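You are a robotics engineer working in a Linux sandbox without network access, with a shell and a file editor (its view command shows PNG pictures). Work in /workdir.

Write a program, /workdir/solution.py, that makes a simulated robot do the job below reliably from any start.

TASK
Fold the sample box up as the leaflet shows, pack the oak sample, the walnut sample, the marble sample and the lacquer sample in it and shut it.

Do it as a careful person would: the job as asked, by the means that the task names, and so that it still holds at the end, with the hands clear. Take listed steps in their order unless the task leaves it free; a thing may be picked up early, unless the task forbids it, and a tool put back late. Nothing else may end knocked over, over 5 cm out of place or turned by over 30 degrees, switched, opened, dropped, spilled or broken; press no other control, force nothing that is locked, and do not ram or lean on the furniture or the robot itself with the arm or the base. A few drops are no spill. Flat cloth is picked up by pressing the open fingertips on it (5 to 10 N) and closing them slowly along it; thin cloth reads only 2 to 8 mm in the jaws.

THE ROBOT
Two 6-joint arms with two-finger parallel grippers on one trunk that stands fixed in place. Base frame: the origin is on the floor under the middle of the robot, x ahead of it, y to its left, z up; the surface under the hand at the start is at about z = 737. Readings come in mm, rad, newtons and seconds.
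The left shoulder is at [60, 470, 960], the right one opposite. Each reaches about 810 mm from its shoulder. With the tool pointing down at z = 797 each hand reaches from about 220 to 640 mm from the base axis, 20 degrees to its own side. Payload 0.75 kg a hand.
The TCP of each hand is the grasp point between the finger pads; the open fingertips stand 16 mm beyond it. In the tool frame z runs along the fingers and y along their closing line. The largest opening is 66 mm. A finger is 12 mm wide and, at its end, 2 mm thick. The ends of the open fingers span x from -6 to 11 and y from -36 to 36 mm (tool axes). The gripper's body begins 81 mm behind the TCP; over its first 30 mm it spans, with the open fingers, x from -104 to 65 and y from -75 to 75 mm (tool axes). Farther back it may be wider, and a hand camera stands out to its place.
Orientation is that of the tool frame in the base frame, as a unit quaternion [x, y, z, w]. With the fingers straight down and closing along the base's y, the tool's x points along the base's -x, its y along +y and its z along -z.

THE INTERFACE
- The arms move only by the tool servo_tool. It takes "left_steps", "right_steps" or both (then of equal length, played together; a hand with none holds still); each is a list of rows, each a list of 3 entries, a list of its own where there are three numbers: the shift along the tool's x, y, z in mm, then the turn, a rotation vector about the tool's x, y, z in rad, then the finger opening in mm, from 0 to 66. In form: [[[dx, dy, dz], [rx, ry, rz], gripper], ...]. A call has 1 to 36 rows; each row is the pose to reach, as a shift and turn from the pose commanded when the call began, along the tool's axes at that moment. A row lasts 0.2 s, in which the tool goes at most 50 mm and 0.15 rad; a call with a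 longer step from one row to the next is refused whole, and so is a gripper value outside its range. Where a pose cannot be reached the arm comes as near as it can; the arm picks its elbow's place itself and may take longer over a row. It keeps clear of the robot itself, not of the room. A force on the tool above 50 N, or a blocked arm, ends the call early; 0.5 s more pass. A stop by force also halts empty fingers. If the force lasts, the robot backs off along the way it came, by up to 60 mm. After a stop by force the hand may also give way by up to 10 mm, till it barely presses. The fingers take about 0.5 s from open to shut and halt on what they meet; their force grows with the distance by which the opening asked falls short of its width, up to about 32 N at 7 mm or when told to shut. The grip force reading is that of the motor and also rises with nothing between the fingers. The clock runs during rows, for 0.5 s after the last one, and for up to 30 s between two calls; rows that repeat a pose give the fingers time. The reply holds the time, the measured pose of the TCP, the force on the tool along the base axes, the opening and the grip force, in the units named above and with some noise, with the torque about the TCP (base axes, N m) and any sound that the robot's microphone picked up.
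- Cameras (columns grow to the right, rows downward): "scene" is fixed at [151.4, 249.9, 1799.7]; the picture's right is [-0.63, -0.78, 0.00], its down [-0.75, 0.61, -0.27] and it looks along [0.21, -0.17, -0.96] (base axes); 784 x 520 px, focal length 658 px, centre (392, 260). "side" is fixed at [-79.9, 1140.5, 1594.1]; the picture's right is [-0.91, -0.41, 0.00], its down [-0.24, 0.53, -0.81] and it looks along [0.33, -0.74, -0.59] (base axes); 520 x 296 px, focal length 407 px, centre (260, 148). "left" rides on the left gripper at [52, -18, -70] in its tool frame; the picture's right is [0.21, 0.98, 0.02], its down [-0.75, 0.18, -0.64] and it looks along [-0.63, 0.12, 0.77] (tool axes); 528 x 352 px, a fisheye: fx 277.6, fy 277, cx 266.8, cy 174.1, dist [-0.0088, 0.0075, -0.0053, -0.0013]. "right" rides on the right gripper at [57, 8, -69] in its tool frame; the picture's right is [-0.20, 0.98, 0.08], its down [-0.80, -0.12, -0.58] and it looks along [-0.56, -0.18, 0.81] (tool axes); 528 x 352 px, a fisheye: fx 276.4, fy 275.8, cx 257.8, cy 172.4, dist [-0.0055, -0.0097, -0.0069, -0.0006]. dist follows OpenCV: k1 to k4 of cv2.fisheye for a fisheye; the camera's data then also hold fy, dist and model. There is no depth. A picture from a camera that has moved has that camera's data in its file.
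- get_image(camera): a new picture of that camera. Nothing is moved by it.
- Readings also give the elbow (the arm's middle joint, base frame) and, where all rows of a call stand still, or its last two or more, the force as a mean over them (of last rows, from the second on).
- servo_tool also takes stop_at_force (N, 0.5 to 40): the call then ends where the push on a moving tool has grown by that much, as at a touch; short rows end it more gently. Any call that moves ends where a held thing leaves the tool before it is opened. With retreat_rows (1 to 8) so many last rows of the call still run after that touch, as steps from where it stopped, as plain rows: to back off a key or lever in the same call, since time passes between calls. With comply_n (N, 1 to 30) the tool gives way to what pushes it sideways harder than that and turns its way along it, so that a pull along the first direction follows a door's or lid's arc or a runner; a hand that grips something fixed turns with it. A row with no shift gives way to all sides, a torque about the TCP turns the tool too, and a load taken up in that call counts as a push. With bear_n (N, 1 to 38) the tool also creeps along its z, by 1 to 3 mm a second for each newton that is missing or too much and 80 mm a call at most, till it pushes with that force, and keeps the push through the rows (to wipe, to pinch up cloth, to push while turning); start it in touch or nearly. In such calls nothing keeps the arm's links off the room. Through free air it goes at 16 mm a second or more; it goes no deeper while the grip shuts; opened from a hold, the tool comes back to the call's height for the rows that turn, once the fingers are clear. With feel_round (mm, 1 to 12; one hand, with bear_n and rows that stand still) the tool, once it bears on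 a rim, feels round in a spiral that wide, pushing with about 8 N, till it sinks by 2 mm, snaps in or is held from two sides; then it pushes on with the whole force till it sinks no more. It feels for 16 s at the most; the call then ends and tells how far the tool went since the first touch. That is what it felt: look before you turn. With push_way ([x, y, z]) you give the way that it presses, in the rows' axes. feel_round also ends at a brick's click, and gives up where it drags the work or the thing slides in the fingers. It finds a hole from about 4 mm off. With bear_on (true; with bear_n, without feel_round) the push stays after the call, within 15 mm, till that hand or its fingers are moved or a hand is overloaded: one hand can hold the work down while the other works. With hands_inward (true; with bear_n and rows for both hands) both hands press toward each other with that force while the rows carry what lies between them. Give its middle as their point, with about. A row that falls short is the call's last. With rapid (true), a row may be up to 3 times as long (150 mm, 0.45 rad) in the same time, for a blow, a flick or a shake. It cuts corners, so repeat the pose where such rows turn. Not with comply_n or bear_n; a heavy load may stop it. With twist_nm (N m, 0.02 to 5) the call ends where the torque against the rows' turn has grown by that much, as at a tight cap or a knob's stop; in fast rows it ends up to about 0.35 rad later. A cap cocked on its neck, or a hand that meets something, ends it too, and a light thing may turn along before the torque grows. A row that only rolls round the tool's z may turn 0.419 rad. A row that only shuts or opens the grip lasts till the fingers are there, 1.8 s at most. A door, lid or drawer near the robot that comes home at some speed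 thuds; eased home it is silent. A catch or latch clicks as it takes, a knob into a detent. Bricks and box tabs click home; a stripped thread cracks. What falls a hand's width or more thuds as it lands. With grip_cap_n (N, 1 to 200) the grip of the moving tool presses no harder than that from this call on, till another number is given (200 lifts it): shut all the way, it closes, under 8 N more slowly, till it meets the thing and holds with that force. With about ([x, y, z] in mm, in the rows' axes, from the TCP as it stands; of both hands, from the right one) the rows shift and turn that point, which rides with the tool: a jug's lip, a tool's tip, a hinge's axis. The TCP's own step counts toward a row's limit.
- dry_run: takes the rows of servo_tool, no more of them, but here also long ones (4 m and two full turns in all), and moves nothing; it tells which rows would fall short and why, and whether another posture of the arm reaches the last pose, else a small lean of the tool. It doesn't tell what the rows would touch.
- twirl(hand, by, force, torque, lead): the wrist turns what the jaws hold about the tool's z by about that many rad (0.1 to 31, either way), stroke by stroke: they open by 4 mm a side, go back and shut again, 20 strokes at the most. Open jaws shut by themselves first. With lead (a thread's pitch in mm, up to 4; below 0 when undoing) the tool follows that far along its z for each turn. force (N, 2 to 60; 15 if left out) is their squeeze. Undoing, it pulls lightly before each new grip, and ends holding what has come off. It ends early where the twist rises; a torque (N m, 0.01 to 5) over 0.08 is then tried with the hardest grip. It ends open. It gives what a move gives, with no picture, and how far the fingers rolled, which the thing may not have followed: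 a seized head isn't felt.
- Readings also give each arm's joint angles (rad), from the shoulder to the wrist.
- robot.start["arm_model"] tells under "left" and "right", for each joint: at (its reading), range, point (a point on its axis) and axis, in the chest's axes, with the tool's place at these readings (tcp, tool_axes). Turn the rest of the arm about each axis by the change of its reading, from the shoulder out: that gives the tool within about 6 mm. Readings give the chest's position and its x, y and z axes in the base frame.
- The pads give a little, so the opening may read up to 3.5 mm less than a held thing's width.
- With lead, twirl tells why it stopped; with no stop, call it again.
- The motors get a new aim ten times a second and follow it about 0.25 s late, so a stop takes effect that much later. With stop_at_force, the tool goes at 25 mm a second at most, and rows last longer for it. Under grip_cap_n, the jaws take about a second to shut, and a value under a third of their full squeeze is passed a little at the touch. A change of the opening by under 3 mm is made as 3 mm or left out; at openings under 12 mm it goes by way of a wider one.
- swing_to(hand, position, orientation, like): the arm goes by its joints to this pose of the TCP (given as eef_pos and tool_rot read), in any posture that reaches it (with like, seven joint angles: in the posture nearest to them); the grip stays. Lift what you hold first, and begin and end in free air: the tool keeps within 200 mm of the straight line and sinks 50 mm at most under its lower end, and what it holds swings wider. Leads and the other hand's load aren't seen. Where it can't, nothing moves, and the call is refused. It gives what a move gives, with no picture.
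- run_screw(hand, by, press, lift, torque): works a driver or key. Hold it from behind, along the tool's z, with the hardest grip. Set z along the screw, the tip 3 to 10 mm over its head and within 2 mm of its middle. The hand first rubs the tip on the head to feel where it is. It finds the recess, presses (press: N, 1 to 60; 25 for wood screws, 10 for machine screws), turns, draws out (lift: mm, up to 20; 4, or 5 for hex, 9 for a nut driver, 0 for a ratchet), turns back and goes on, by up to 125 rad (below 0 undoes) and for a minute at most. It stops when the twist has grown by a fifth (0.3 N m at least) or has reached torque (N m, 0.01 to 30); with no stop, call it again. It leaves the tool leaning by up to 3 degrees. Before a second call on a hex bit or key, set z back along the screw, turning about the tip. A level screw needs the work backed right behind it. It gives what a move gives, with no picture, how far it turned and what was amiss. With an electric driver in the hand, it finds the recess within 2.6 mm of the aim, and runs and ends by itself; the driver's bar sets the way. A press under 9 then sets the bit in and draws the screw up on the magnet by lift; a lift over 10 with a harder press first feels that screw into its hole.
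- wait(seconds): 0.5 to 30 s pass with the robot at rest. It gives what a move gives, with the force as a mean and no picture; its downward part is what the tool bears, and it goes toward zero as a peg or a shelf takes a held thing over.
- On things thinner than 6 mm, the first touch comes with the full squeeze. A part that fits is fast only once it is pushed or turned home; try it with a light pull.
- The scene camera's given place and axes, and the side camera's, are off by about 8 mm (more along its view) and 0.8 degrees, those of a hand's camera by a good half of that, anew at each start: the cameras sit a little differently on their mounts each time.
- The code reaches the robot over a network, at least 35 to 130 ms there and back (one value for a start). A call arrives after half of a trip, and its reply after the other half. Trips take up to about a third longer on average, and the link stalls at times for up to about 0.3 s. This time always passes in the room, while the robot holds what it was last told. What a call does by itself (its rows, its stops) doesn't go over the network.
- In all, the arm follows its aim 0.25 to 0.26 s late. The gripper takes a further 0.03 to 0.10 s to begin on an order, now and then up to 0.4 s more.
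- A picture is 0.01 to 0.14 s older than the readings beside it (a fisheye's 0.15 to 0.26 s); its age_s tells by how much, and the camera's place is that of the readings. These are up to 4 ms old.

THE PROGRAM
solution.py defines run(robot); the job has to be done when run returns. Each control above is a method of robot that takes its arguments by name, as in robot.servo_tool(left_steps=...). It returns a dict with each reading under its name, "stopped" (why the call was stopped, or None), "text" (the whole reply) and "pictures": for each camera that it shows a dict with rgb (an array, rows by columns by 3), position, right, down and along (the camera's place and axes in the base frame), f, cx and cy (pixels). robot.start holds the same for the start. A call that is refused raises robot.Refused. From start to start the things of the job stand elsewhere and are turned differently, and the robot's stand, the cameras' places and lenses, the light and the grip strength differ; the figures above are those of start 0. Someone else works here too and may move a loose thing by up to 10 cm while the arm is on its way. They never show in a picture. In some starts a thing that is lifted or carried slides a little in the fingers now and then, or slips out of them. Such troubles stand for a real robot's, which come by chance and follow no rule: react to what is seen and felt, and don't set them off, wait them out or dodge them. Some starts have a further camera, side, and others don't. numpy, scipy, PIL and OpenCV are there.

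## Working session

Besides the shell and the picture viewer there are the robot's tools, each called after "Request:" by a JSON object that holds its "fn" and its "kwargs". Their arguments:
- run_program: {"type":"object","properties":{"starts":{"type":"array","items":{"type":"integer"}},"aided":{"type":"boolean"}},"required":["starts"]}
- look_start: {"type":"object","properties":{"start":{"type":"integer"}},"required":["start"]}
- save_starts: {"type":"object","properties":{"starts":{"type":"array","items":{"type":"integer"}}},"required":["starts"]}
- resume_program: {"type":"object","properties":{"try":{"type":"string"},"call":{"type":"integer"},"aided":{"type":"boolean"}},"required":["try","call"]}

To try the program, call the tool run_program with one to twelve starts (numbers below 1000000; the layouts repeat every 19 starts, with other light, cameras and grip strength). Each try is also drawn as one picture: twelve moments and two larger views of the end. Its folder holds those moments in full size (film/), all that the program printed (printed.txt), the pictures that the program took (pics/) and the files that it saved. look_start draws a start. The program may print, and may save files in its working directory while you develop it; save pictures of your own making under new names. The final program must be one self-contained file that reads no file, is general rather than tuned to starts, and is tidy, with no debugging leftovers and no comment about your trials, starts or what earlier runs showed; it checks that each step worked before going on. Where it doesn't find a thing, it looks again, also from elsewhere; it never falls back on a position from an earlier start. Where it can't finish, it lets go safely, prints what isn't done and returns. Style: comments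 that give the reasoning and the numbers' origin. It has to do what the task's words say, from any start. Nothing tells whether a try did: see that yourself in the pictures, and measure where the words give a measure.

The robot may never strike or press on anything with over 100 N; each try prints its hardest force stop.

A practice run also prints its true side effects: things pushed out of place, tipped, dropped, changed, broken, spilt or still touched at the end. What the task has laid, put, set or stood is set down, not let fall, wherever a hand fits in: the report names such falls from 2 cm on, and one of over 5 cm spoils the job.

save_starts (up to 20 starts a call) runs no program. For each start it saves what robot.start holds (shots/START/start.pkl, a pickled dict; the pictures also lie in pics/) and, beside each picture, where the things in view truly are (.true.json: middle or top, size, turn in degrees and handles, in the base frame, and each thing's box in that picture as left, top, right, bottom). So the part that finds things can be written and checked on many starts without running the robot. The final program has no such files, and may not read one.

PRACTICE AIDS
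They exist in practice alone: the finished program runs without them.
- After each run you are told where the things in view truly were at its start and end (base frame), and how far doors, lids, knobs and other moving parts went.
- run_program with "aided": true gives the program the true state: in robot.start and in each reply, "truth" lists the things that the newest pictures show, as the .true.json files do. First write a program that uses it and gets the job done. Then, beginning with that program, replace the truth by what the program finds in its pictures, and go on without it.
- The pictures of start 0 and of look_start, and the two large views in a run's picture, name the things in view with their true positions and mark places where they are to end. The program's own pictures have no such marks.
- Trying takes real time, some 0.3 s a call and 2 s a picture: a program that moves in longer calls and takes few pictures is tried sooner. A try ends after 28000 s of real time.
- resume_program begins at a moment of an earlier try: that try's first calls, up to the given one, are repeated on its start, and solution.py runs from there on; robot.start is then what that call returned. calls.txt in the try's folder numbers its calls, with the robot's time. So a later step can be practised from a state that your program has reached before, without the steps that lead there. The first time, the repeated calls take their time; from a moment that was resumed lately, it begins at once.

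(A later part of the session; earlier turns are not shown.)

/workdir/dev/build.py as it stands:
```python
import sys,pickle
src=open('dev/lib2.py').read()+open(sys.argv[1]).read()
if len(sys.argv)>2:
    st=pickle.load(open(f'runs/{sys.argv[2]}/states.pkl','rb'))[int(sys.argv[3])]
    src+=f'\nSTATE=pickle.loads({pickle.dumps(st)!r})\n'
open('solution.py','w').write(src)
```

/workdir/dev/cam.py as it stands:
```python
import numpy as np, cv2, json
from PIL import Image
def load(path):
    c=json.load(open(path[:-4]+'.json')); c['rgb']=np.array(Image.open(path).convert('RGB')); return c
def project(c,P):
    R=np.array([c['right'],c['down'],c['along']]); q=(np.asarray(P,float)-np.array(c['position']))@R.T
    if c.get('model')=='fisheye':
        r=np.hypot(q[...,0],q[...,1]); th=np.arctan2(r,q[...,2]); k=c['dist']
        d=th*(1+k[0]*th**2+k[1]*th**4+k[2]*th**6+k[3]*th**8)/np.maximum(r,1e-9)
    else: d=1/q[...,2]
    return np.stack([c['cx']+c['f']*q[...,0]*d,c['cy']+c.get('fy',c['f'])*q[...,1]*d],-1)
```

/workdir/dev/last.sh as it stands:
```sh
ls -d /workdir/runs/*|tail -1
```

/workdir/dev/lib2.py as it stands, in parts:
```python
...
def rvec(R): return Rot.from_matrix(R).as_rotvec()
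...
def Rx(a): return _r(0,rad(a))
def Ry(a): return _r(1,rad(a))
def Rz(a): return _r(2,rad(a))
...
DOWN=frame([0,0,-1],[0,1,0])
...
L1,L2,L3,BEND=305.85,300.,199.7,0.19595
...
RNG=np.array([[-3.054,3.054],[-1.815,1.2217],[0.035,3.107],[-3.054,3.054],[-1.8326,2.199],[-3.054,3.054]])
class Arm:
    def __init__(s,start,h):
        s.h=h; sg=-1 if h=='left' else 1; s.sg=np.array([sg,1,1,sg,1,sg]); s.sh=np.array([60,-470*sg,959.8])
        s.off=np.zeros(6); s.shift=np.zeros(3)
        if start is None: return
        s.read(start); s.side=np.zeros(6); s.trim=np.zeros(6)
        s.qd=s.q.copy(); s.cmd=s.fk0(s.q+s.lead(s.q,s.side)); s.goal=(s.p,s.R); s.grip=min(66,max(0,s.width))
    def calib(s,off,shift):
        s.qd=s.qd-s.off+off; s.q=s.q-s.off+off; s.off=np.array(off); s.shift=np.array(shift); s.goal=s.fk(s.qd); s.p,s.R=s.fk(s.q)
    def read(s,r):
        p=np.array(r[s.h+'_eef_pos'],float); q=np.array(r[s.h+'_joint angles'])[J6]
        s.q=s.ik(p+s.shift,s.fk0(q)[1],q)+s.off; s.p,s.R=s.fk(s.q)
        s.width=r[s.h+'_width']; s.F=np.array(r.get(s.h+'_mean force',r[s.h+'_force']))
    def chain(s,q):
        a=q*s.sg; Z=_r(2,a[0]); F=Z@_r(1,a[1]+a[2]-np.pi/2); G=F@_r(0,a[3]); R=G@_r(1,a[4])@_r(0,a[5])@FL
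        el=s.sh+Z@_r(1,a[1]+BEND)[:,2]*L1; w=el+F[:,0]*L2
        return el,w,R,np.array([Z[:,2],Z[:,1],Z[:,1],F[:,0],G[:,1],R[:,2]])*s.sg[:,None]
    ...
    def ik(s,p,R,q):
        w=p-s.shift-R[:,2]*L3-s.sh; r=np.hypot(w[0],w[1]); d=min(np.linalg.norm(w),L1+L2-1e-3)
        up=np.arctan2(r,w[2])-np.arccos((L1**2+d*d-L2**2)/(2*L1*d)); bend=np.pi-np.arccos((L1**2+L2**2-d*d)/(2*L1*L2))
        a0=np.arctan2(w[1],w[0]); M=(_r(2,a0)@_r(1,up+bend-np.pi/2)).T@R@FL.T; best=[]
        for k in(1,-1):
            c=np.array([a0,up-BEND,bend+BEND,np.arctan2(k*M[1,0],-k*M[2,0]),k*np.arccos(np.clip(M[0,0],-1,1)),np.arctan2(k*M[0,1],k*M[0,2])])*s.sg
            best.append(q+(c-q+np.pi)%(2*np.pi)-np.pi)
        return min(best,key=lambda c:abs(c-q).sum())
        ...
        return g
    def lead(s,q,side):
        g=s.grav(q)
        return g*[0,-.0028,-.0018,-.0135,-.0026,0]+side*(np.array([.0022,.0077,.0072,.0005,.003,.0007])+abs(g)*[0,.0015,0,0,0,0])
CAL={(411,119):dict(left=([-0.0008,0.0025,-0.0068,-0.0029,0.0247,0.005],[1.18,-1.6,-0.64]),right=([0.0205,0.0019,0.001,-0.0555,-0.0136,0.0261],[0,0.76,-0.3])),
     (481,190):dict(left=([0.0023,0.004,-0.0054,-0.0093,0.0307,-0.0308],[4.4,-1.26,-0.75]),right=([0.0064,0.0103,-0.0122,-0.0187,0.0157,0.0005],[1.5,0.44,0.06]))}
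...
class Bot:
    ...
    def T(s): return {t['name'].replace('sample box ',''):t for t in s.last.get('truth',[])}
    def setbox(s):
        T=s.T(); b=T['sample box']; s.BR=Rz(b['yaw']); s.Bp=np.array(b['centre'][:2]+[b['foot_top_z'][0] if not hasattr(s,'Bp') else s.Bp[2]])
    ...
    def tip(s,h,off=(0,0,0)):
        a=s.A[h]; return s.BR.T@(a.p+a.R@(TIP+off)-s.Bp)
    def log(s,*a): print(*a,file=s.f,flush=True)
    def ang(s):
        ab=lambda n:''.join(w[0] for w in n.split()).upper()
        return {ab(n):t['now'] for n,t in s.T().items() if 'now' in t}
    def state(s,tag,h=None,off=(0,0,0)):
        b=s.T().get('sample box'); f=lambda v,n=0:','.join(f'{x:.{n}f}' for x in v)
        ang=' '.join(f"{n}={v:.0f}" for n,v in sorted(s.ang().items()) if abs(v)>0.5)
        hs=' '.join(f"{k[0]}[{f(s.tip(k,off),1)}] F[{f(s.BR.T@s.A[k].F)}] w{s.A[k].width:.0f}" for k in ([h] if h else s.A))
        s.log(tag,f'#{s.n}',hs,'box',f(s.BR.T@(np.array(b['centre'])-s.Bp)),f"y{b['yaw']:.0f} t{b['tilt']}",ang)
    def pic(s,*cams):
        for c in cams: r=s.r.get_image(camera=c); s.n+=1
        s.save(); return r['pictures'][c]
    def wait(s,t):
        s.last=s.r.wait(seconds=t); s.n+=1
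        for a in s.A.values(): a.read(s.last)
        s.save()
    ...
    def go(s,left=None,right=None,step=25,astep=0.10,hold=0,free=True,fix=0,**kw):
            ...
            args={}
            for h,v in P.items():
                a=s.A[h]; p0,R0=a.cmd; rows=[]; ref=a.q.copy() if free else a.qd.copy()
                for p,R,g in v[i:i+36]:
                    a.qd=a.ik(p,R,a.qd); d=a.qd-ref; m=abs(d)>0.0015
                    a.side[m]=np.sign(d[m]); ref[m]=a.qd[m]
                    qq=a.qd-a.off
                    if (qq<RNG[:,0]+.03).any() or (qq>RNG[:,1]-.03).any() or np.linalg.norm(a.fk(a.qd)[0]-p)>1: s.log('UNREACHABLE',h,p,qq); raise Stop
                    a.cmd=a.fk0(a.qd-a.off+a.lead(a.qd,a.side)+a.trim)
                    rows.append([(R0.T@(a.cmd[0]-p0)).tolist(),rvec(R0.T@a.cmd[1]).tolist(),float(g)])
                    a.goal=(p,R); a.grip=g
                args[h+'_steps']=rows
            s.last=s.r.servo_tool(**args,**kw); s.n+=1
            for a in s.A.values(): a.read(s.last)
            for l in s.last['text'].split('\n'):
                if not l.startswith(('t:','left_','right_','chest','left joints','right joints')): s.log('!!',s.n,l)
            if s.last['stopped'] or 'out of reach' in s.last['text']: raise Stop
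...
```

View /workdir/tmp/s.png

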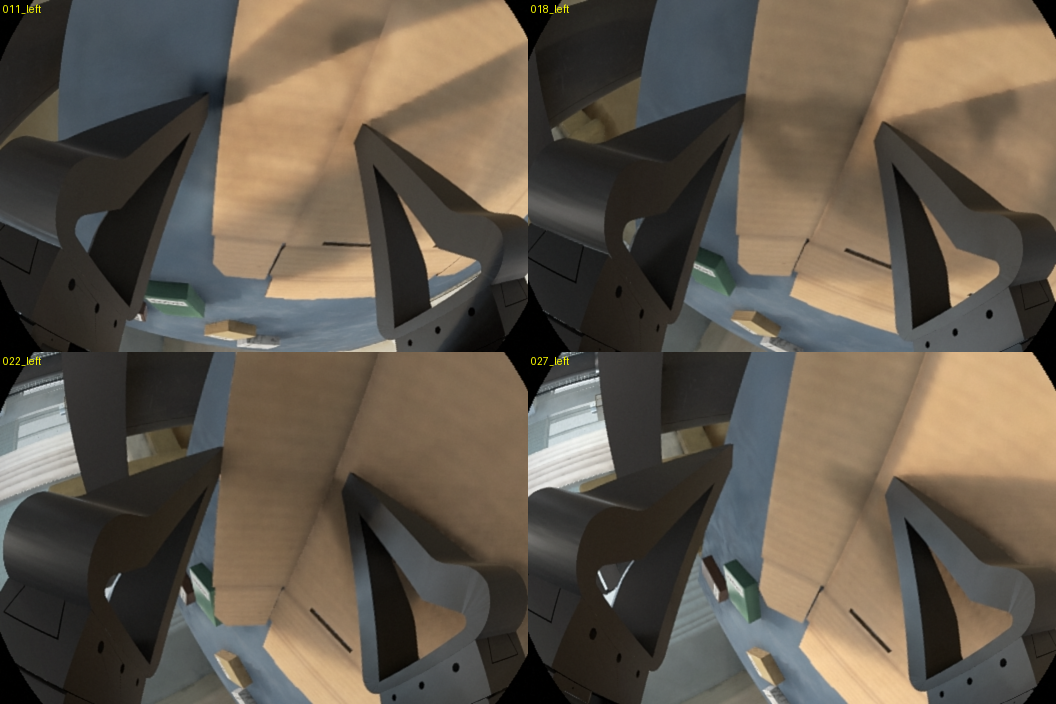

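```bash
cd /workdir
python3 - <<'E'
s=open('dev/lib2.py').read()
s=s.replace("    def lead(s,q,side):","    force=np.zeros(3)\n    def tau(s,q,F):\n        el,w,R,A=s.chain(q); return np.cross(A,w+R[:,2]*(L3+16)-np.array([s.sh,s.sh,el,w,w,w]))@F/1000\n    def lead(s,q,side):")
s=s.replace("a.lead(a.qd,a.side)+a.trim)","a.lead(a.qd,a.side)+a.trim+a.tau(a.qd,a.force)/KP)")
s=s.replace("class Arm:","KP=np.array([200,300,400,75,100,30.])\nclass Arm:")
open('dev/lib2.py','w').write(s)
E
cat > dev/e7.py <<'E'
def main(b):
    W=b.W; a=b.A['left']
    R=lambda t:Ry(t)@Rz(-90)@DOWN
    off=lambda w=None:np.array([0,(a.width if w is None else w)/2,0])
    def st(tag):
        b.state(tag,'left',off())
    def kk():
        q=a.q-a.off; e=a.ik(a.cmd[0]+a.shift,a.cmd[1],q)-q-a.lead(q,0)-a.trim; b.log('   e',(e*1000).round(0),'tau',a.tau(q,a.F).round(1),b.last['left_wrist_torque'])
    b.go(left=[W([-79,0,60],R(-2),66,off(66))],right=[([420,-150,950],DOWN,66)])
    b.go(left=[W([-79,0,7],R(-2),66,off())],fix=3); st('c')
    for f in(0,4,8,12):
        a.force=np.array([0,0,-f]); b.go(left=[W([-79,0,2],R(-2),66,off())],free=False,hold=2); st(f'f{f}'); kk()
    a.force=np.array([0,0,-8])
    b.go(left=[W([-79,0,2],R(-2),0,off(60))],free=False,hold=5,grip_cap_n=4); st('shut')
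    for t in(15,35,55):
        b.go(left=[W([-79,0,2],R(t),0,off(a.width-2))],free=False,astep=0.05); st(f't{t}')
    b.go(left=[W([-79,0,2],R(55),60,off(60))],free=False,hold=2); st('open'); a.force=np.zeros(3); b.setbox()
    b.go(left=[W([-79,0,10],R(55),66,off(66)),W([-79,0,10],R(0),66,off(66)),W([-69,0,7],R(0),66,off(66))],fix=2); st('again')
    a.force=np.array([0,0,-8]); b.go(left=[W([-69,0,2],R(0),66,off())],free=False)
    b.go(left=[W([-69,0,2],R(0),0,off(61))],free=False,hold=5); st('shut')
    for t in(10,20,30,38):
        b.go(left=[W([-69,0,2],R(t),0,off(a.width-2))],free=False,astep=0.05); st(f't{t}')
    b.pic('left')
    a.force=np.zeros(3); b.setbox(); p=b.tip('left',off()); st('now')
    b.go(left=[W(p+[0,0,4],R(38),30,off(10))],free=False,hold=2); st('open')
    b.go(left=[W([-91,0,10],R(0),50)],hold=2); st('open')
    b.wait(10); st('later')
    b.pic('left')
E
python3 dev/build.py dev/e7.py
```

```text
(no output)
```

Request:
{"fn": "run_program", "kwargs": {"starts": [2], "aided": true}}

```text
start 2: the program ran to its end; ended at 18 s after 11 calls; force stops 0; side effects: none; picture: runs/010_start2/film.png
truly, at the start (base frame, mm): sample box middle [481.0, 190.0, 733.0], turned 13.0 degrees; oak sample middle [457.0, -168.0, 740.0], turned -19.0 degrees; sample box inside top [480.0, 191.0, 734.0], turned 13.0 degrees; walnut sample middle [305.0, -159.0, 740.0], turned 94.0 degrees; marble sample middle [531.0, -239.0, 740.0], turned -91.0 degrees; lacquer sample middle [364.0, -62.0, 740.0], turned -152.0 degrees; sample box left side middle [368.0, 165.0, 733.0], turned to 0.0 degrees (shut 90.0, open 0.0); sample box left front ear middle [392.0, 55.0, 733.0], turned to -0.0 degrees (shut 90.0, open 0.0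); sample box left back ear middle [344.0, 272.0, 733.0], turned to 0.0 degrees (shut 90.0, open 0.0); sample box front wall middle [505.0, 82.0, 733.0], turned to -0.0 degrees (shut 90.0, open 0.0); sample box wall top middle [511.0, 55.0, 733.0], turned to -0.0 degrees (shut 90.0, open 0.0); sample box inner wall middle [517.0, 29.0, 733.0], turned to 0.0 degrees (shut 90.0, open 0.0); sample box back wall middle [457.0, 298.0, 733.0], turned to -0.0 degrees (shut 90.0, open 0.0); sample box left lid wing middle [330.0, 381.0, 733.0], turned to 0.0 degrees (shut 90.0, open 0.0); sample box right side middle [594.0, 215.0, 733.0], turned to 0.0 degrees (shut 90.0, open 0.0); sample box right front ear middle [618.0, 105.0, 733.0], turned to -0.0 degrees (shut 90.0, open 0.0)
truly, at the end (base frame, mm): sample box middle [472.0, 187.0, 733.0], turned 12.0 degrees; oak sample middle [457.0, -168.0, 740.0], turned -19.0 degrees; sample box inside top [471.0, 189.0, 735.0], turned 12.0 degrees; walnut sample middle [305.0, -159.0, 740.0], turned 94.0 degrees; marble sample middle [531.0, -239.0, 740.0], turned -91.0 degrees; lacquer sample middle [364.0, -62.0, 740.0], turned -152.0 degrees; sample box left side middle [358.0, 164.0, 733.0], turned to 0.0 degrees (shut 90.0, open 0.0); sample box left back ear middle [336.0, 272.0, 733.0], turned to 0.0 degrees (shut 90.0, open 0.0); sample box left front ear middle [381.0, 54.0, 733.0], turned to 0.0 degrees (shut 90.0, open 0.0); sample box back wall middle [449.0, 296.0, 733.0], turned to -0.0 degrees (shut 90.0, open 0.0); sample box front wall middle [494.0, 79.0, 733.0], turned to 0.0 degrees (shut 90.0, open 0.0); sample box wall top middle [500.0, 52.0, 733.0], turned to 0.0 degrees (shut 90.0, open 0.0); sample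 box inner wall middle [505.0, 25.0, 733.0], turned to -0.0 degrees (shut 90.0, open 0.0); sample box right side middle [585.0, 210.0, 733.0], turned to 0.0 degrees (shut 90.0, open 0.0); sample box left lid wing middle [324.0, 381.0, 733.0], turned to 0.0 degrees (shut 90.0, open 0.0); sample box right back ear middle [563.0, 318.0, 733.0], turned to 0.0 degrees (shut 90.0, open 0.0)
truly, parts that move: sample box left side turns from 90 (shut) to 0 (open) degrees: 0 at the start, 0 to 0 on the way, 0 at the end; sample box left front ear turns from 90 (shut) to 0 (open) degrees: -0 at the start, -0 to -0 on the way, 0 at the end; sample box left back ear turns from 90 (shut) to 0 (open) degrees: 0 at the start, 0 to 0 on the way, 0 at the end; sample box front wall turns from 90 (shut) to 0 (open) degrees: -0 at the start, -0 to -0 on the way, 0 at the end; sample box wall top turns from 90 (shut) to 0 (open) degrees: -0 at the start, -0 to -0 on the way, 0 at the end; sample box inner wall turns from 90 (shut) to 0 (open) degrees: 0 at the start, 0 to 0 on the way, -0 at the end; sample box back wall turns from 90 (shut) to 0 (open) degrees: -0 at the start, -0 to -0 on the way, -0 at the end; sample box left lid wing turns from 90 (shut) to 0 (open) degrees: 0 at the start, 0 to 0 on the way, 0 at the end
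```

```bash
cd /workdir; D=$(dev/last.sh); cat $D/log.txt
```

```text
c #4 l[-79.5,-0.2,6.9] F[-2,4,3] w66 box 0,0,2 y13 t0 
f0 #5 l[-79.8,-0.6,2.0] F[-5,8,6] w66 box -0,-1,2 y13 t0 
   e [ 1. 19. -4. -2. -7.  2.] tau [ 0.  -0.5  2.8  0.   2.   0. ] [0.24, 0.09, 0.04]
f4 #6 l[-79.5,-1.1,2.0] F[-6,9,9] w66 box -0,-1,2 y13 t0 
   e [-0. 25. -3.  0. -2. -3.] tau [ 0.1 -1.4  2.8  0.1  2.2  0. ] [0.03, -0.34, 0.03]
f8 #7 l[-79.3,-0.7,1.8] F[-6,9,13] w66 box -0,-1,2 y13 t0 
   e [ 1. 29.  1.  1. -6. -2.] tau [ 0.1 -3.2  1.9  0.1  2.2  0. ] [0.19, -0.3, 0.06]
f12 #8 l[-79.0,-1.0,1.8] F[-4,6,16] w66 box 1,-1,2 y13 t0 
   e [ 0. 35.  2.  3. -2. -7.] tau [ 0.  -5.3 -0.4 -0.   1.3 -0. ] [0.43, -0.15, 0.13]
shut #9 l[-79.6,-1.2,1.6] F[-6,8,11] w59 box -0,-1,2 y13 t0 
t15 #10 l[-84.7,-0.6,2.4] F[-5,7,7] w42 box -4,-1,2 y12 t0 
t35 #11 l[-94.2,2.7,4.9] F[-10,10,4] w5 box -9,-1,2 y12 t0 
UNREACHABLE left [413.322 174.375 745.306] [ 0.473  1.201  0.867  0.562  1.78  -0.915]
```

```bash
cd /workdir; cat > dev/e8.py <<'E'
def main(b):
    W=b.W; a=b.A['left']
    b.go(left=[W([-110,0,60],Rz(-90)@DOWN,66)],right=[([420,-150,950],DOWN,66)])
    for t0,f,cap,lean,d in[(-2,8,4,0,12),(-2,16,4,0,12),(-2,16,8,0,12),(-1,16,4,0,12),(-1,16,8,0,12),(-3,16,8,0,12),(-1.5,16,7,0,7),(-1.5,10,7,0,7),(-1.5,16,12,0,7),(-1.5,16,7,20,7),(-2.5,16,7,20,7),(-1.5,16,7,35,7),(-2.5,16,7,35,7)]:
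        R=lambda t:Ry(t)@Rx(-lean)@Rz(-90)@DOWN
        off=lambda w=None:np.array([6*np.sign(lean),(a.width if w is None else w)/2,0])
        b.setbox(); x=-91.5+d; w=min(66,54+d); a.force=np.zeros(3)
        b.go(left=[W([x,0,20],R(t0),w,off(w))]);b.go(left=[W([x,0,7],R(t0),w,off(w))],fix=3)
        a.force=np.array([0,0,-f]); b.go(left=[W([x,0,2],R(t0),w,off())],free=False,hold=1); z=b.tip('left',off())[2]; zo=b.tip('left',off()*[1,-1,1])[2]
        b.go(left=[W([x,0,2],R(t0),0,off(48+d))],free=False,hold=6,grip_cap_n=cap); w1=a.width; gf=b.last['left_grip_force']; F1=a.F[2]
        b.go(left=[W([x,0,2],R(8),0,off())],free=False,astep=0.04); 
        b.log((t0,f,cap,lean,d),f'z{z:.1f} zo{zo:.1f} w{w1} gf{gf} F{F1:.0f} -> w{a.width} F{a.F[2]:.0f}',b.ang().get('LS'))
        a.force=np.zeros(3); b.go(left=[W([x,0,2],R(8),66,off(66))],free=False,hold=2)
    b.log(b.ang())
E
python3 dev/build.py dev/e8.py
```

```text
(no output)
```

Request:
{"fn": "run_program", "kwargs": {"starts": [2], "aided": true}}

```text
start 2: the program ran to its end; ended at 134 s after 108 calls; force stops 0; side effects: none; picture: runs/011_start2/film.png
truly, at the start (base frame, mm): sample box middle [481.0, 190.0, 733.0], turned 13.0 degrees; oak sample middle [457.0, -168.0, 740.0], turned -19.0 degrees; sample box inside top [480.0, 191.0, 734.0], turned 13.0 degrees; walnut sample middle [305.0, -159.0, 740.0], turned 94.0 degrees; marble sample middle [531.0, -239.0, 740.0], turned -91.0 degrees; lacquer sample middle [364.0, -62.0, 740.0], turned -152.0 degrees; sample box left side middle [368.0, 165.0, 733.0], turned to 0.0 degrees (shut 90.0, open 0.0); sample box left front ear middle [392.0, 55.0, 733.0], turned to -0.0 degrees (shut 90.0, open 0.0); sample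 box left back ear middle [344.0, 272.0, 733.0], turned to 0.0 degrees (shut 90.0, open 0.0); sample box front wall middle [505.0, 82.0, 733.0], turned to -0.0 degrees (shut 90.0, open 0.0); sample box wall top middle [511.0, 55.0, 733.0], turned to -0.0 degrees (shut 90.0, open 0.0); sample box inner wall middle [517.0, 29.0, 733.0], turned to 0.0 degrees (shut 90.0, open 0.0); sample box back wall middle [457.0, 298.0, 733.0], turned to -0.0 degrees (shut 90.0, open 0.0); sample box left lid wing middle [330.0, 381.0, 733.0], turned to 0.0 degrees (shut 90.0, open 0.0); sample box right side middle [594.0, 215.0, 733.0], turned to 0.0 degrees (shut 90.0, open 0.0); sample box right front ear middle [618.0, 105.0, 733.0], turned to -0.0 degrees (shut 90.0, open 0.0)
truly, at the end (base frame, mm): sample box middle [511.0, 174.0, 733.0], turned 13.0 degrees; oak sample middle [457.0, -168.0, 740.0], turned -19.0 degrees; sample box inside top [510.0, 175.0, 735.0], turned 13.0 degrees; walnut sample middle [305.0, -159.0, 740.0], turned 94.0 degrees; marble sample middle [531.0, -239.0, 740.0], turned -91.0 degrees; lacquer sample middle [364.0, -62.0, 740.0], turned -152.0 degrees; sample box left side middle [398.0, 147.0, 733.0], turned to 0.0 degrees (shut 90.0, open 0.0); sample box left back ear middle [373.0, 254.0, 733.0], turned to 0.1 degrees (shut 90.0, open 0.0); sample box left front ear middle [424.0, 38.0, 733.0], turned to 0.0 degrees (shut 90.0, open 0.0); sample box back wall middle [485.0, 281.0, 733.0], turned to 0.0 degrees (shut 90.0, open 0.0); sample box front wall middle [536.0, 66.0, 733.0], turned to 0.0 degrees (shut 90.0, open 0.0); sample box wall top middle [543.0, 39.0, 733.0], turned to -0.0 degrees (shut 90.0, open 0.0); sample box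 inner wall middle [549.0, 13.0, 733.0], turned to -0.0 degrees (shut 90.0, open 0.0); sample box left lid wing middle [357.0, 363.0, 733.0], turned to 0.0 degrees (shut 90.0, open 0.0); sample box right side middle [623.0, 200.0, 733.0], turned to 0.0 degrees (shut 90.0, open 0.0); sample box lid middle [461.0, 384.0, 733.0], turned to -0.0 degrees (shut 90.0, open 0.0)
truly, parts that move: sample box left side turns from 90 (shut) to 0 (open) degrees: 0 at the start, 0 to 13.1 on the way, 0 at the end; sample box left front ear turns from 90 (shut) to 0 (open) degrees: -0 at the start, -0 to -0 on the way, 0 at the end; sample box left back ear turns from 90 (shut) to 0 (open) degrees: 0 at the start, 0 to 0.1 on the way, 0.1 at the end; sample box front wall turns from 90 (shut) to 0 (open) degrees: -0 at the start, -0 to 0.1 on the way, 0 at the end; sample box wall top turns from 90 (shut) to 0 (open) degrees: -0 at the start, -0 to -0 on the way, -0 at the end; sample box inner wall turns from 90 (shut) to 0 (open) degrees: 0 at the start, 0 to 0 on the way, -0 at the end; sample box back wall turns from 90 (shut) to 0 (open) degrees: -0 at the start, -0 to -0 on the way, 0 at the end; sample box left lid wing turns from 90 (shut) to 0 (open) degrees: 0 at the start, 0 to 0 on the way, 0 at the end
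```

```bash
cd /workdir; D=$(dev/last.sh); cat $D/log.txt
```

```text
(-2, 8, 4, 0, 12) z2.0 zo-0.2 w59.4 gf3.1 F13 -> w58.9 F10 12.4
(-2, 16, 4, 0, 12) z1.8 zo-0.1 w58.4 gf3.9 F18 -> w57.7 F18 12.8
(-2, 16, 8, 0, 12) z1.8 zo-0.5 w57.5 gf7.2 F21 -> w57.0 F20 12.2
(-1, 16, 4, 0, 12) z1.8 zo0.8 w57.7 gf3.5 F20 -> w39.5 F17 1.2
(-1, 16, 8, 0, 12) z1.7 zo0.6 w58.9 gf5.4 F16 -> w58.4 F17 12.4
(-3, 16, 8, 0, 12) z1.8 zo-1.2 w59.1 gf7.4 F21 -> w58.7 F17 13.1
(-1.5, 16, 7, 0, 7) z1.9 zo0.2 w55.2 gf5.4 F19 -> w54.6 F19 11.0
(-1.5, 10, 7, 0, 7) z1.8 zo0.5 w54.0 gf7.8 F15 -> w53.6 F15 10.7
(-1.5, 16, 12, 0, 7) z1.6 zo-0.1 w54.0 gf10.7 F18 -> w53.6 F18 10.9
(-1.5, 16, 7, 20, 7) z2.5 zo0.9 w53.8 gf3.9 F18 -> w53.3 F19 10.5
(-2.5, 16, 7, 20, 7) z2.6 zo-0.1 w53.1 gf4.5 F18 -> w52.6 F19 11.6
(-1.5, 16, 7, 35, 7) z3.6 zo0.9 w56.8 gf6.5 F21 -> w56.4 F20 11.4
(-2.5, 16, 7, 35, 7) z3.8 zo0.8 w60.5 gf5.5 F24 -> w55.4 F15 9.6
{'LS': 0.0, 'LBE': 0.1, 'LFE': 0.0, 'BW': 0.0, 'FW': 0.0, 'WT': -0.0, 'IW': -0.0, 'LLW': 0.0, 'RS': 0.0, 'L': -0.0}
```

```bash
cd /workdir; cat > dev/prim.py <<'E'
def side_up(b,sx,lean,t1=50,t2=38):
    W=b.W; a=b.A['left']
    R=lambda t:Ry(-sx*t)@Rx(-lean)@Rz(-90)@DOWN
    off=lambda w=None:np.array([6*np.sign(lean),-sx*(a.width if w is None else w)/2,0])
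    st=lambda tag:b.state(tag,'left',off())
    b.setbox(); x=sx*(91.5-11); t0=-2.7
    b.go(left=[W([x,0,70],R(t0),66,off(66))]); b.go(left=[W([x,0,8],R(t0),66,off(66))],fix=3)
    a.force=np.array([0,0,-15]); b.go(left=[W([x,0,2],R(t0),66,off())],free=False,hold=1)
    b.go(left=[W([x,0,2],R(t0),0,off(59))],free=False,hold=6,grip_cap_n=8); st('shut')
    for t in(10,30,t1):
        b.go(left=[W([x,0,2],R(t),0,off(a.width-t/15))],free=False,astep=0.05); st(f't{t}')
    a.force=np.zeros(3); b.go(left=[W([x,0,2],R(t1),62,off(62))],free=False,hold=2); st('open'); b.setbox()
    x2=sx*(91.5-21)
    b.go(left=[W([x,0,10],R(t1),66,off(66)),W([x,0,10],R(0),66,off(66)),W([x2,0,8],R(0),66,off(66))],fix=2); st('again')
    a.force=np.array([0,0,-15]); b.go(left=[W([x2,0,2],R(0),66,off())],free=False)
    b.go(left=[W([x2,0,2],R(0),0,off(61))],free=False,hold=5); st('shut')
    for t in(10,20,30,t2):
        b.go(left=[W([x2,0,2],R(t),0,off(a.width-3))],free=False,astep=0.05); st(f't{t}')
    b.pic('left')
    a.force=np.zeros(3); b.setbox(); p=b.tip('left',off()); st('now')
    b.go(left=[W(p+[0,0,4],R(t2),30,off(10))],free=False,hold=2); st('open')
    b.go(left=[W([sx*91,0,12],R(0),50)],hold=2); st('open')
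    b.wait(10); st('later')
    b.go(left=[W([sx*91,0,70],R(0),50)])
E
cat dev/prim.py > dev/e9.py; cat >> dev/e9.py <<'E'
def main(b):
    W=b.W; a=b.A['left']
    b.go(left=[W([0,0,60],Rz(-90)@DOWN,66)],right=[([420,-150,950],DOWN,66)])
    b.go(left=[W([0,40,8],Rz(-90)@DOWN,66)],fix=2)
    a.force=np.array([0,0,-10]); b.go(left=[W([0,40,2],Rz(-90)@DOWN,66)],free=False,hold=1); b.state('press','left')
    b.go(left=[W([-35,50,2],Rz(-95)@DOWN,66)],free=False,hold=1,step=6); b.state('drag','left')
    a.force=np.zeros(3); b.go(left=[W([-35,50,40],Rz(-95)@DOWN,66)],step=10); b.state('up','left')
    side_up(b,1,20)
    side_up(b,-1,20)
E
python3 dev/build.py dev/e9.py
```

```text
(no output)
```

Request:
{"fn": "run_program", "kwargs": {"starts": [2], "aided": true}}

```text
start 2: the program ran to its end; ended at 26 s after 17 calls; force stops 0; side effects: none; picture: runs/012_start2/film.png
truly, at the start (base frame, mm): sample box middle [481.0, 190.0, 733.0], turned 13.0 degrees; oak sample middle [457.0, -168.0, 740.0], turned -19.0 degrees; sample box inside top [480.0, 191.0, 734.0], turned 13.0 degrees; walnut sample middle [305.0, -159.0, 740.0], turned 94.0 degrees; marble sample middle [531.0, -239.0, 740.0], turned -91.0 degrees; lacquer sample middle [364.0, -62.0, 740.0], turned -152.0 degrees; sample box left side middle [368.0, 165.0, 733.0], turned to 0.0 degrees (shut 90.0, open 0.0); sample box left front ear middle [392.0, 55.0, 733.0], turned to -0.0 degrees (shut 90.0, open 0.0); sample box left back ear middle [344.0, 272.0, 733.0], turned to 0.0 degrees (shut 90.0, open 0.0); sample box front wall middle [505.0, 82.0, 733.0], turned to -0.0 degrees (shut 90.0, open 0.0); sample box wall top middle [511.0, 55.0, 733.0], turned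 to -0.0 degrees (shut 90.0, open 0.0); sample box inner wall middle [517.0, 29.0, 733.0], turned to 0.0 degrees (shut 90.0, open 0.0); sample box back wall middle [457.0, 298.0, 733.0], turned to -0.0 degrees (shut 90.0, open 0.0); sample box left lid wing middle [330.0, 381.0, 733.0], turned to 0.0 degrees (shut 90.0, open 0.0); sample box right side middle [594.0, 215.0, 733.0], turned to 0.0 degrees (shut 90.0, open 0.0); sample box right front ear middle [618.0, 105.0, 733.0], turned to -0.0 degrees (shut 90.0, open 0.0)
truly, at the end (base frame, mm): sample box middle [438.0, 193.0, 733.0], turned 10.0 degrees; oak sample middle [457.0, -168.0, 740.0], turned -19.0 degrees; sample box inside top [437.0, 194.0, 735.0], turned 10.0 degrees; walnut sample middle [305.0, -159.0, 740.0], turned 94.0 degrees; marble sample middle [531.0, -239.0, 740.0], turned -91.0 degrees; lacquer sample middle [364.0, -62.0, 740.0], turned -152.0 degrees; sample box right side middle [551.0, 213.0, 738.0], turned to 13.1 degrees (shut 90.0, open 0.0); sample box right back ear middle [530.0, 322.0, 738.0], turned to 0.0 degrees (shut 90.0, open 0.0); sample box right front ear middle [571.0, 103.0, 738.0], turned to 0.0 degrees (shut 90.0, open 0.0); sample box back wall middle [417.0, 301.0, 733.0], turned to -0.0 degrees (shut 90.0, open 0.0); sample box front wall middle [458.0, 84.0, 733.0], turned to 0.0 degrees (shut 90.0, open 0.0); sample box wall top middle [463.0, 57.0, 733.0], turned to -0.0 degrees (shut 90.0, open 0.0); sample box inner wall middle [468.0, 30.0, 733.0], turned to -0.0 degrees (shut 90.0, open 0.0); sample box left side middle [324.0, 172.0, 733.0], turned to 0.0 degrees (shut 90.0, open 0.0); sample box right lid wing middle [502.0, 428.0, 733.0], turned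 to 0.0 degrees (shut 90.0, open 0.0); sample box lid middle [398.0, 405.0, 733.0], turned to 0.0 degrees (shut 90.0, open 0.0)
truly, parts that move: sample box left side turns from 90 (shut) to 0 (open) degrees: 0 at the start, 0 to 0 on the way, 0 at the end; sample box left front ear turns from 90 (shut) to 0 (open) degrees: -0 at the start, -0 to -0 on the way, 0 at the end; sample box left back ear turns from 90 (shut) to 0 (open) degrees: 0 at the start, 0 to 0 on the way, 0 at the end; sample box front wall turns from 90 (shut) to 0 (open) degrees: -0 at the start, -0 to -0 on the way, 0 at the end; sample box wall top turns from 90 (shut) to 0 (open) degrees: -0 at the start, -0 to -0 on the way, -0 at the end; sample box inner wall turns from 90 (shut) to 0 (open) degrees: 0 at the start, 0 to 0 on the way, -0 at the end; sample box back wall turns from 90 (shut) to 0 (open) degrees: -0 at the start, -0 to -0 on the way, -0 at the end; sample box left lid wing turns from 90 (shut) to 0 (open) degrees: 0 at the start, 0 to 0 on the way, 0 at the end
```

```bash
cd /workdir; D=$(dev/last.sh); cat $D/log.txt
```

```text
press #5 l[1.0,39.3,1.9] F[-10,8,15] w65 box 1,-1,2 y13 t0 
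drag #6 l[-32.8,50.1,2.2] F[9,-8,0] w66 box -32,11,2 y10 t0 
up #7 l[-34.3,47.9,41.1] F[-1,3,-6] w66 box -32,11,2 y10 t0 
shut #14 l[83.6,1.2,2.8] F[14,-7,3] w55 box -1,0,2 y10 t0 
t10 #15 l[80.2,2.2,3.2] F[11,-6,4] w53 box -5,1,2 y11 t0 RS=13
t30 #16 l[80.0,2.9,4.5] F[6,-5,3] w51 box -6,1,2 y11 t0 RS=36
!! 17 left hand out of reach, approached as far as the arm can: row 1 (row 1: the arm can't take that pose from this posture; short by 5.0 mm and 0.017 rad)
```

```bash
cd /workdir; cat > dev/e10.py <<'E'
def main(b):
    a=b.A['left']; import re
    b.go(left=[([420,150,900],Rz(-90)@DOWN,66)],right=[([420,-350,950],DOWN,66)])
    def probe(tag,poses):
        p0,R0=a.cmd
        r=b.r.dry_run(left_steps=[[(R0.T@(np.array(p)-p0)).tolist(),rvec(R0.T@R).tolist(),66] for p,R in poses])
        m=re.search(r'rows? (\d+)',r['text'])
        b.log(tag,poses[int(m.group(1))-1][0] if m else None,r['text'][r['text'].find('('):][:70])
    for z in(760,800,830,850,870,890):
        R=Rz(-90)@DOWN; probe(f'rail z{z}',[([420,150,z],R)]+[([360-6*i,150,z],R) for i in range(35)])
    for z in(700,720,740):
        R=Rz(-90)@DOWN; probe(f'rail z{z}',[([420,150,z],R)]+[([360-4*i,150,z],R) for i in range(35)])
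    for y in(0,150,350,470):
        R=Ry(-30)@Rz(-90)@DOWN; probe(f'tilt y{y}',[([440,y,760],R)]+[([420-3*i,y,760],R) for i in range(35)])
    R=DOWN; probe('down',[([420,150,900],R)]+[([100,150,920-3*i],R) for i in range(35)])
    b.go(right=[([400,-60,900],DOWN,66)])
    for R in(DOWN,Rz(-90)@DOWN): probe('other',[([400,200-5*i,900],R) for i in range(36)])
E
python3 dev/build.py dev/e10.py
python3 - <<'E'
import sys; sys.path.insert(0,'dev')
from cam import *
def ray(c,u,v): return np.array(c['position']),np.array(c['along'])+np.array(c['right'])*(u-c['cx'])/c['f']+np.array(c['down'])*(v-c['cy'])/c['f']
for f,pts in(('shots/4/pics/000_scene.png',[(702,22),(100,30)]),('shots/12/pics/000_scene.png',[(638,238),(637,277),(0,292),(0,343)]),('shots/3/pics/000_scene.png',[(100,408),(780,468)]),('shots/8/pics/000_scene.png',[(562,367),(710,262)])):
    c=load(f)
    for u,v in pts:
        o,d=ray(c,u,v); print(f[6:8],(u,v),[ (o+d*(z-o[2])/d[2]).round()[:2].tolist() for z in(773,833)])
E
```

```text
4/ (702, 22) [[-310.0, 631.0], [-249.0, 599.0]]
4/ (100, 30) [[-45.0, -671.0], [-1.0, -622.0]]
12 (638, 238) [[3.0, 736.0], [213.0, 576.0]]
12 (637, 277) [[213.0, 581.0], [381.0, 452.0]]
12 (0, 292) [[12.0, -312.0], [220.0, -262.0]]
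12 (0, 343) [[220.0, -270.0], [386.0, -228.0]]
3/ (100, 408) [[176.0, 509.0], [171.0, 484.0]]
3/ (780, 468) [[204.0, -388.0], [197.0, -357.0]]
8/ (562, 367) [[176.0, 612.0], [192.0, 606.0]]
8/ (710, 262) [[-266.0, 619.0], [-231.0, 612.0]]
```

Request:
{"fn": "run_program", "kwargs": {"starts": [2], "aided": true}}

```text
start 2: the program ran to its end; ended at 9 s after 18 calls; force stops 0; side effects: none; picture: runs/013_start2/film.png
truly, at the start (base frame, mm): sample box middle [481.0, 190.0, 733.0], turned 13.0 degrees; oak sample middle [457.0, -168.0, 740.0], turned -19.0 degrees; sample box inside top [480.0, 191.0, 734.0], turned 13.0 degrees; walnut sample middle [305.0, -159.0, 740.0], turned 94.0 degrees; marble sample middle [531.0, -239.0, 740.0], turned -91.0 degrees; lacquer sample middle [364.0, -62.0, 740.0], turned -152.0 degrees; sample box left side middle [368.0, 165.0, 733.0], turned to 0.0 degrees (shut 90.0, open 0.0); sample box left front ear middle [392.0, 55.0, 733.0], turned to -0.0 degrees (shut 90.0, open 0.0); sample box left back ear middle [344.0, 272.0, 733.0], turned to 0.0 degrees (shut 90.0, open 0.0); sample box front wall middle [505.0, 82.0, 733.0], turned to -0.0 degrees (shut 90.0, open 0.0); sample box wall top middle [511.0, 55.0, 733.0], turned to -0.0 degrees (shut 90.0, open 0.0); sample box inner wall middle [517.0, 29.0, 733.0], turned to 0.0 degrees (shut 90.0, open 0.0); sample box back wall middle [457.0, 298.0, 733.0], turned to -0.0 degrees (shut 90.0, open 0.0); sample box left lid wing middle [330.0, 381.0, 733.0], turned to 0.0 degrees (shut 90.0, open 0.0); sample box right side middle [594.0, 215.0, 733.0], turned to 0.0 degrees (shut 90.0, open 0.0); sample box right front ear middle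 [618.0, 105.0, 733.0], turned to -0.0 degrees (shut 90.0, open 0.0)
truly, at the end (base frame, mm): sample box middle [481.0, 190.0, 733.0], turned 13.0 degrees; oak sample middle [457.0, -168.0, 740.0], turned -19.0 degrees; sample box inside top [480.0, 191.0, 734.0], turned 13.0 degrees; walnut sample middle [305.0, -159.0, 740.0], turned 94.0 degrees; marble sample middle [531.0, -239.0, 740.0], turned -91.0 degrees; lacquer sample middle [364.0, -62.0, 740.0], turned -152.0 degrees; sample box left side middle [368.0, 165.0, 733.0], turned to 0.0 degrees (shut 90.0, open 0.0); sample box left front ear middle [392.0, 55.0, 733.0], turned to -0.0 degrees (shut 90.0, open 0.0); sample box front wall middle [505.0, 82.0, 733.0], turned to -0.0 degrees (shut 90.0, open 0.0); sample box wall top middle [511.0, 55.0, 733.0], turned to -0.0 degrees (shut 90.0, open 0.0); sample box left back ear middle [344.0, 272.0, 733.0], turned to 0.0 degrees (shut 90.0, open 0.0); sample box back wall middle [457.0, 298.0, 733.0], turned to -0.0 degrees (shut 90.0, open 0.0); sample box inner wall middle [517.0, 29.0, 733.0], turned to 0.0 degrees (shut 90.0, open 0.0); sample box right side middle [594.0, 215.0, 733.0], turned to 0.0 degrees (shut 90.0, open 0.0); sample box right front ear middle [618.0, 105.0, 733.0], turned to -0.0 degrees (shut 90.0, open 0.0); sample box right back ear middle [569.0, 323.0, 733.0], turned to 0.0 degrees (shut 90.0, open 0.0)
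truly, parts that move: sample box left side turns from 90 (shut) to 0 (open) degrees: 0 at the start, 0 to 0 on the way, 0 at the end; sample box left front ear turns from 90 (shut) to 0 (open) degrees: -0 at the start, -0 to -0 on the way, -0 at the end; sample box left back ear turns from 90 (shut) to 0 (open) degrees: 0 at the start, 0 to 0 on the way, 0 at the end; sample box front wall turns from 90 (shut) to 0 (open) degrees: -0 at the start, -0 to -0 on the way, -0 at the end; sample box wall top turns from 90 (shut) to 0 (open) degrees: -0 at the start, -0 to -0 on the way, -0 at the end; sample box inner wall turns from 90 (shut) to 0 (open) degrees: 0 at the start, 0 to 0 on the way, 0 at the end; sample box back wall turns from 90 (shut) to 0 (open) degrees: -0 at the start, -0 to -0 on the way, -0 at the end; sample box left lid wing turns from 90 (shut) to 0 (open) degrees: 0 at the start, 0 to 0 on the way, 0 at the end
```

```bash
cd /workdir; D=$(dev/last.sh); cat $D/log.txt
```

```text
rail z760 [246, 150, 760] (row 21: the arm would meet the robot's body; short by 8.0 mm and 0.0 
rail z800 [228, 150, 800] (row 24: the arm would meet the robot's body; short by 8.0 mm and 0.0 
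rail z830 [216, 150, 830] (row 26: the arm would meet the robot's body; short by 7.0 mm and 0.0 
rail z850 [210, 150, 850] (row 27: the arm would meet the robot's body; short by 4.0 mm and 0.0 
rail z870 None h
rail z890 None h
rail z700 [248, 150, 700] (row 30: the arm would meet the robot's body; short by 6.0 mm and 0.0 
rail z720 [248, 150, 720] (row 30: the arm would meet the robot's body; short by 6.0 mm and 0.0 
rail z740 [248, 150, 740] (row 30: the arm would meet the robot's body; short by 6.0 mm and 0.0 
tilt y0 None h
tilt y150 None h
tilt y350 None h
tilt y470 [440, 470, 760] (row 1: the arm can't take that pose from this posture; short by 41.0 
down [100, 150, 851] (row 25: the arm would meet the robot's body; short by 4.0 mm and 0.0 
other None h
other None h
```

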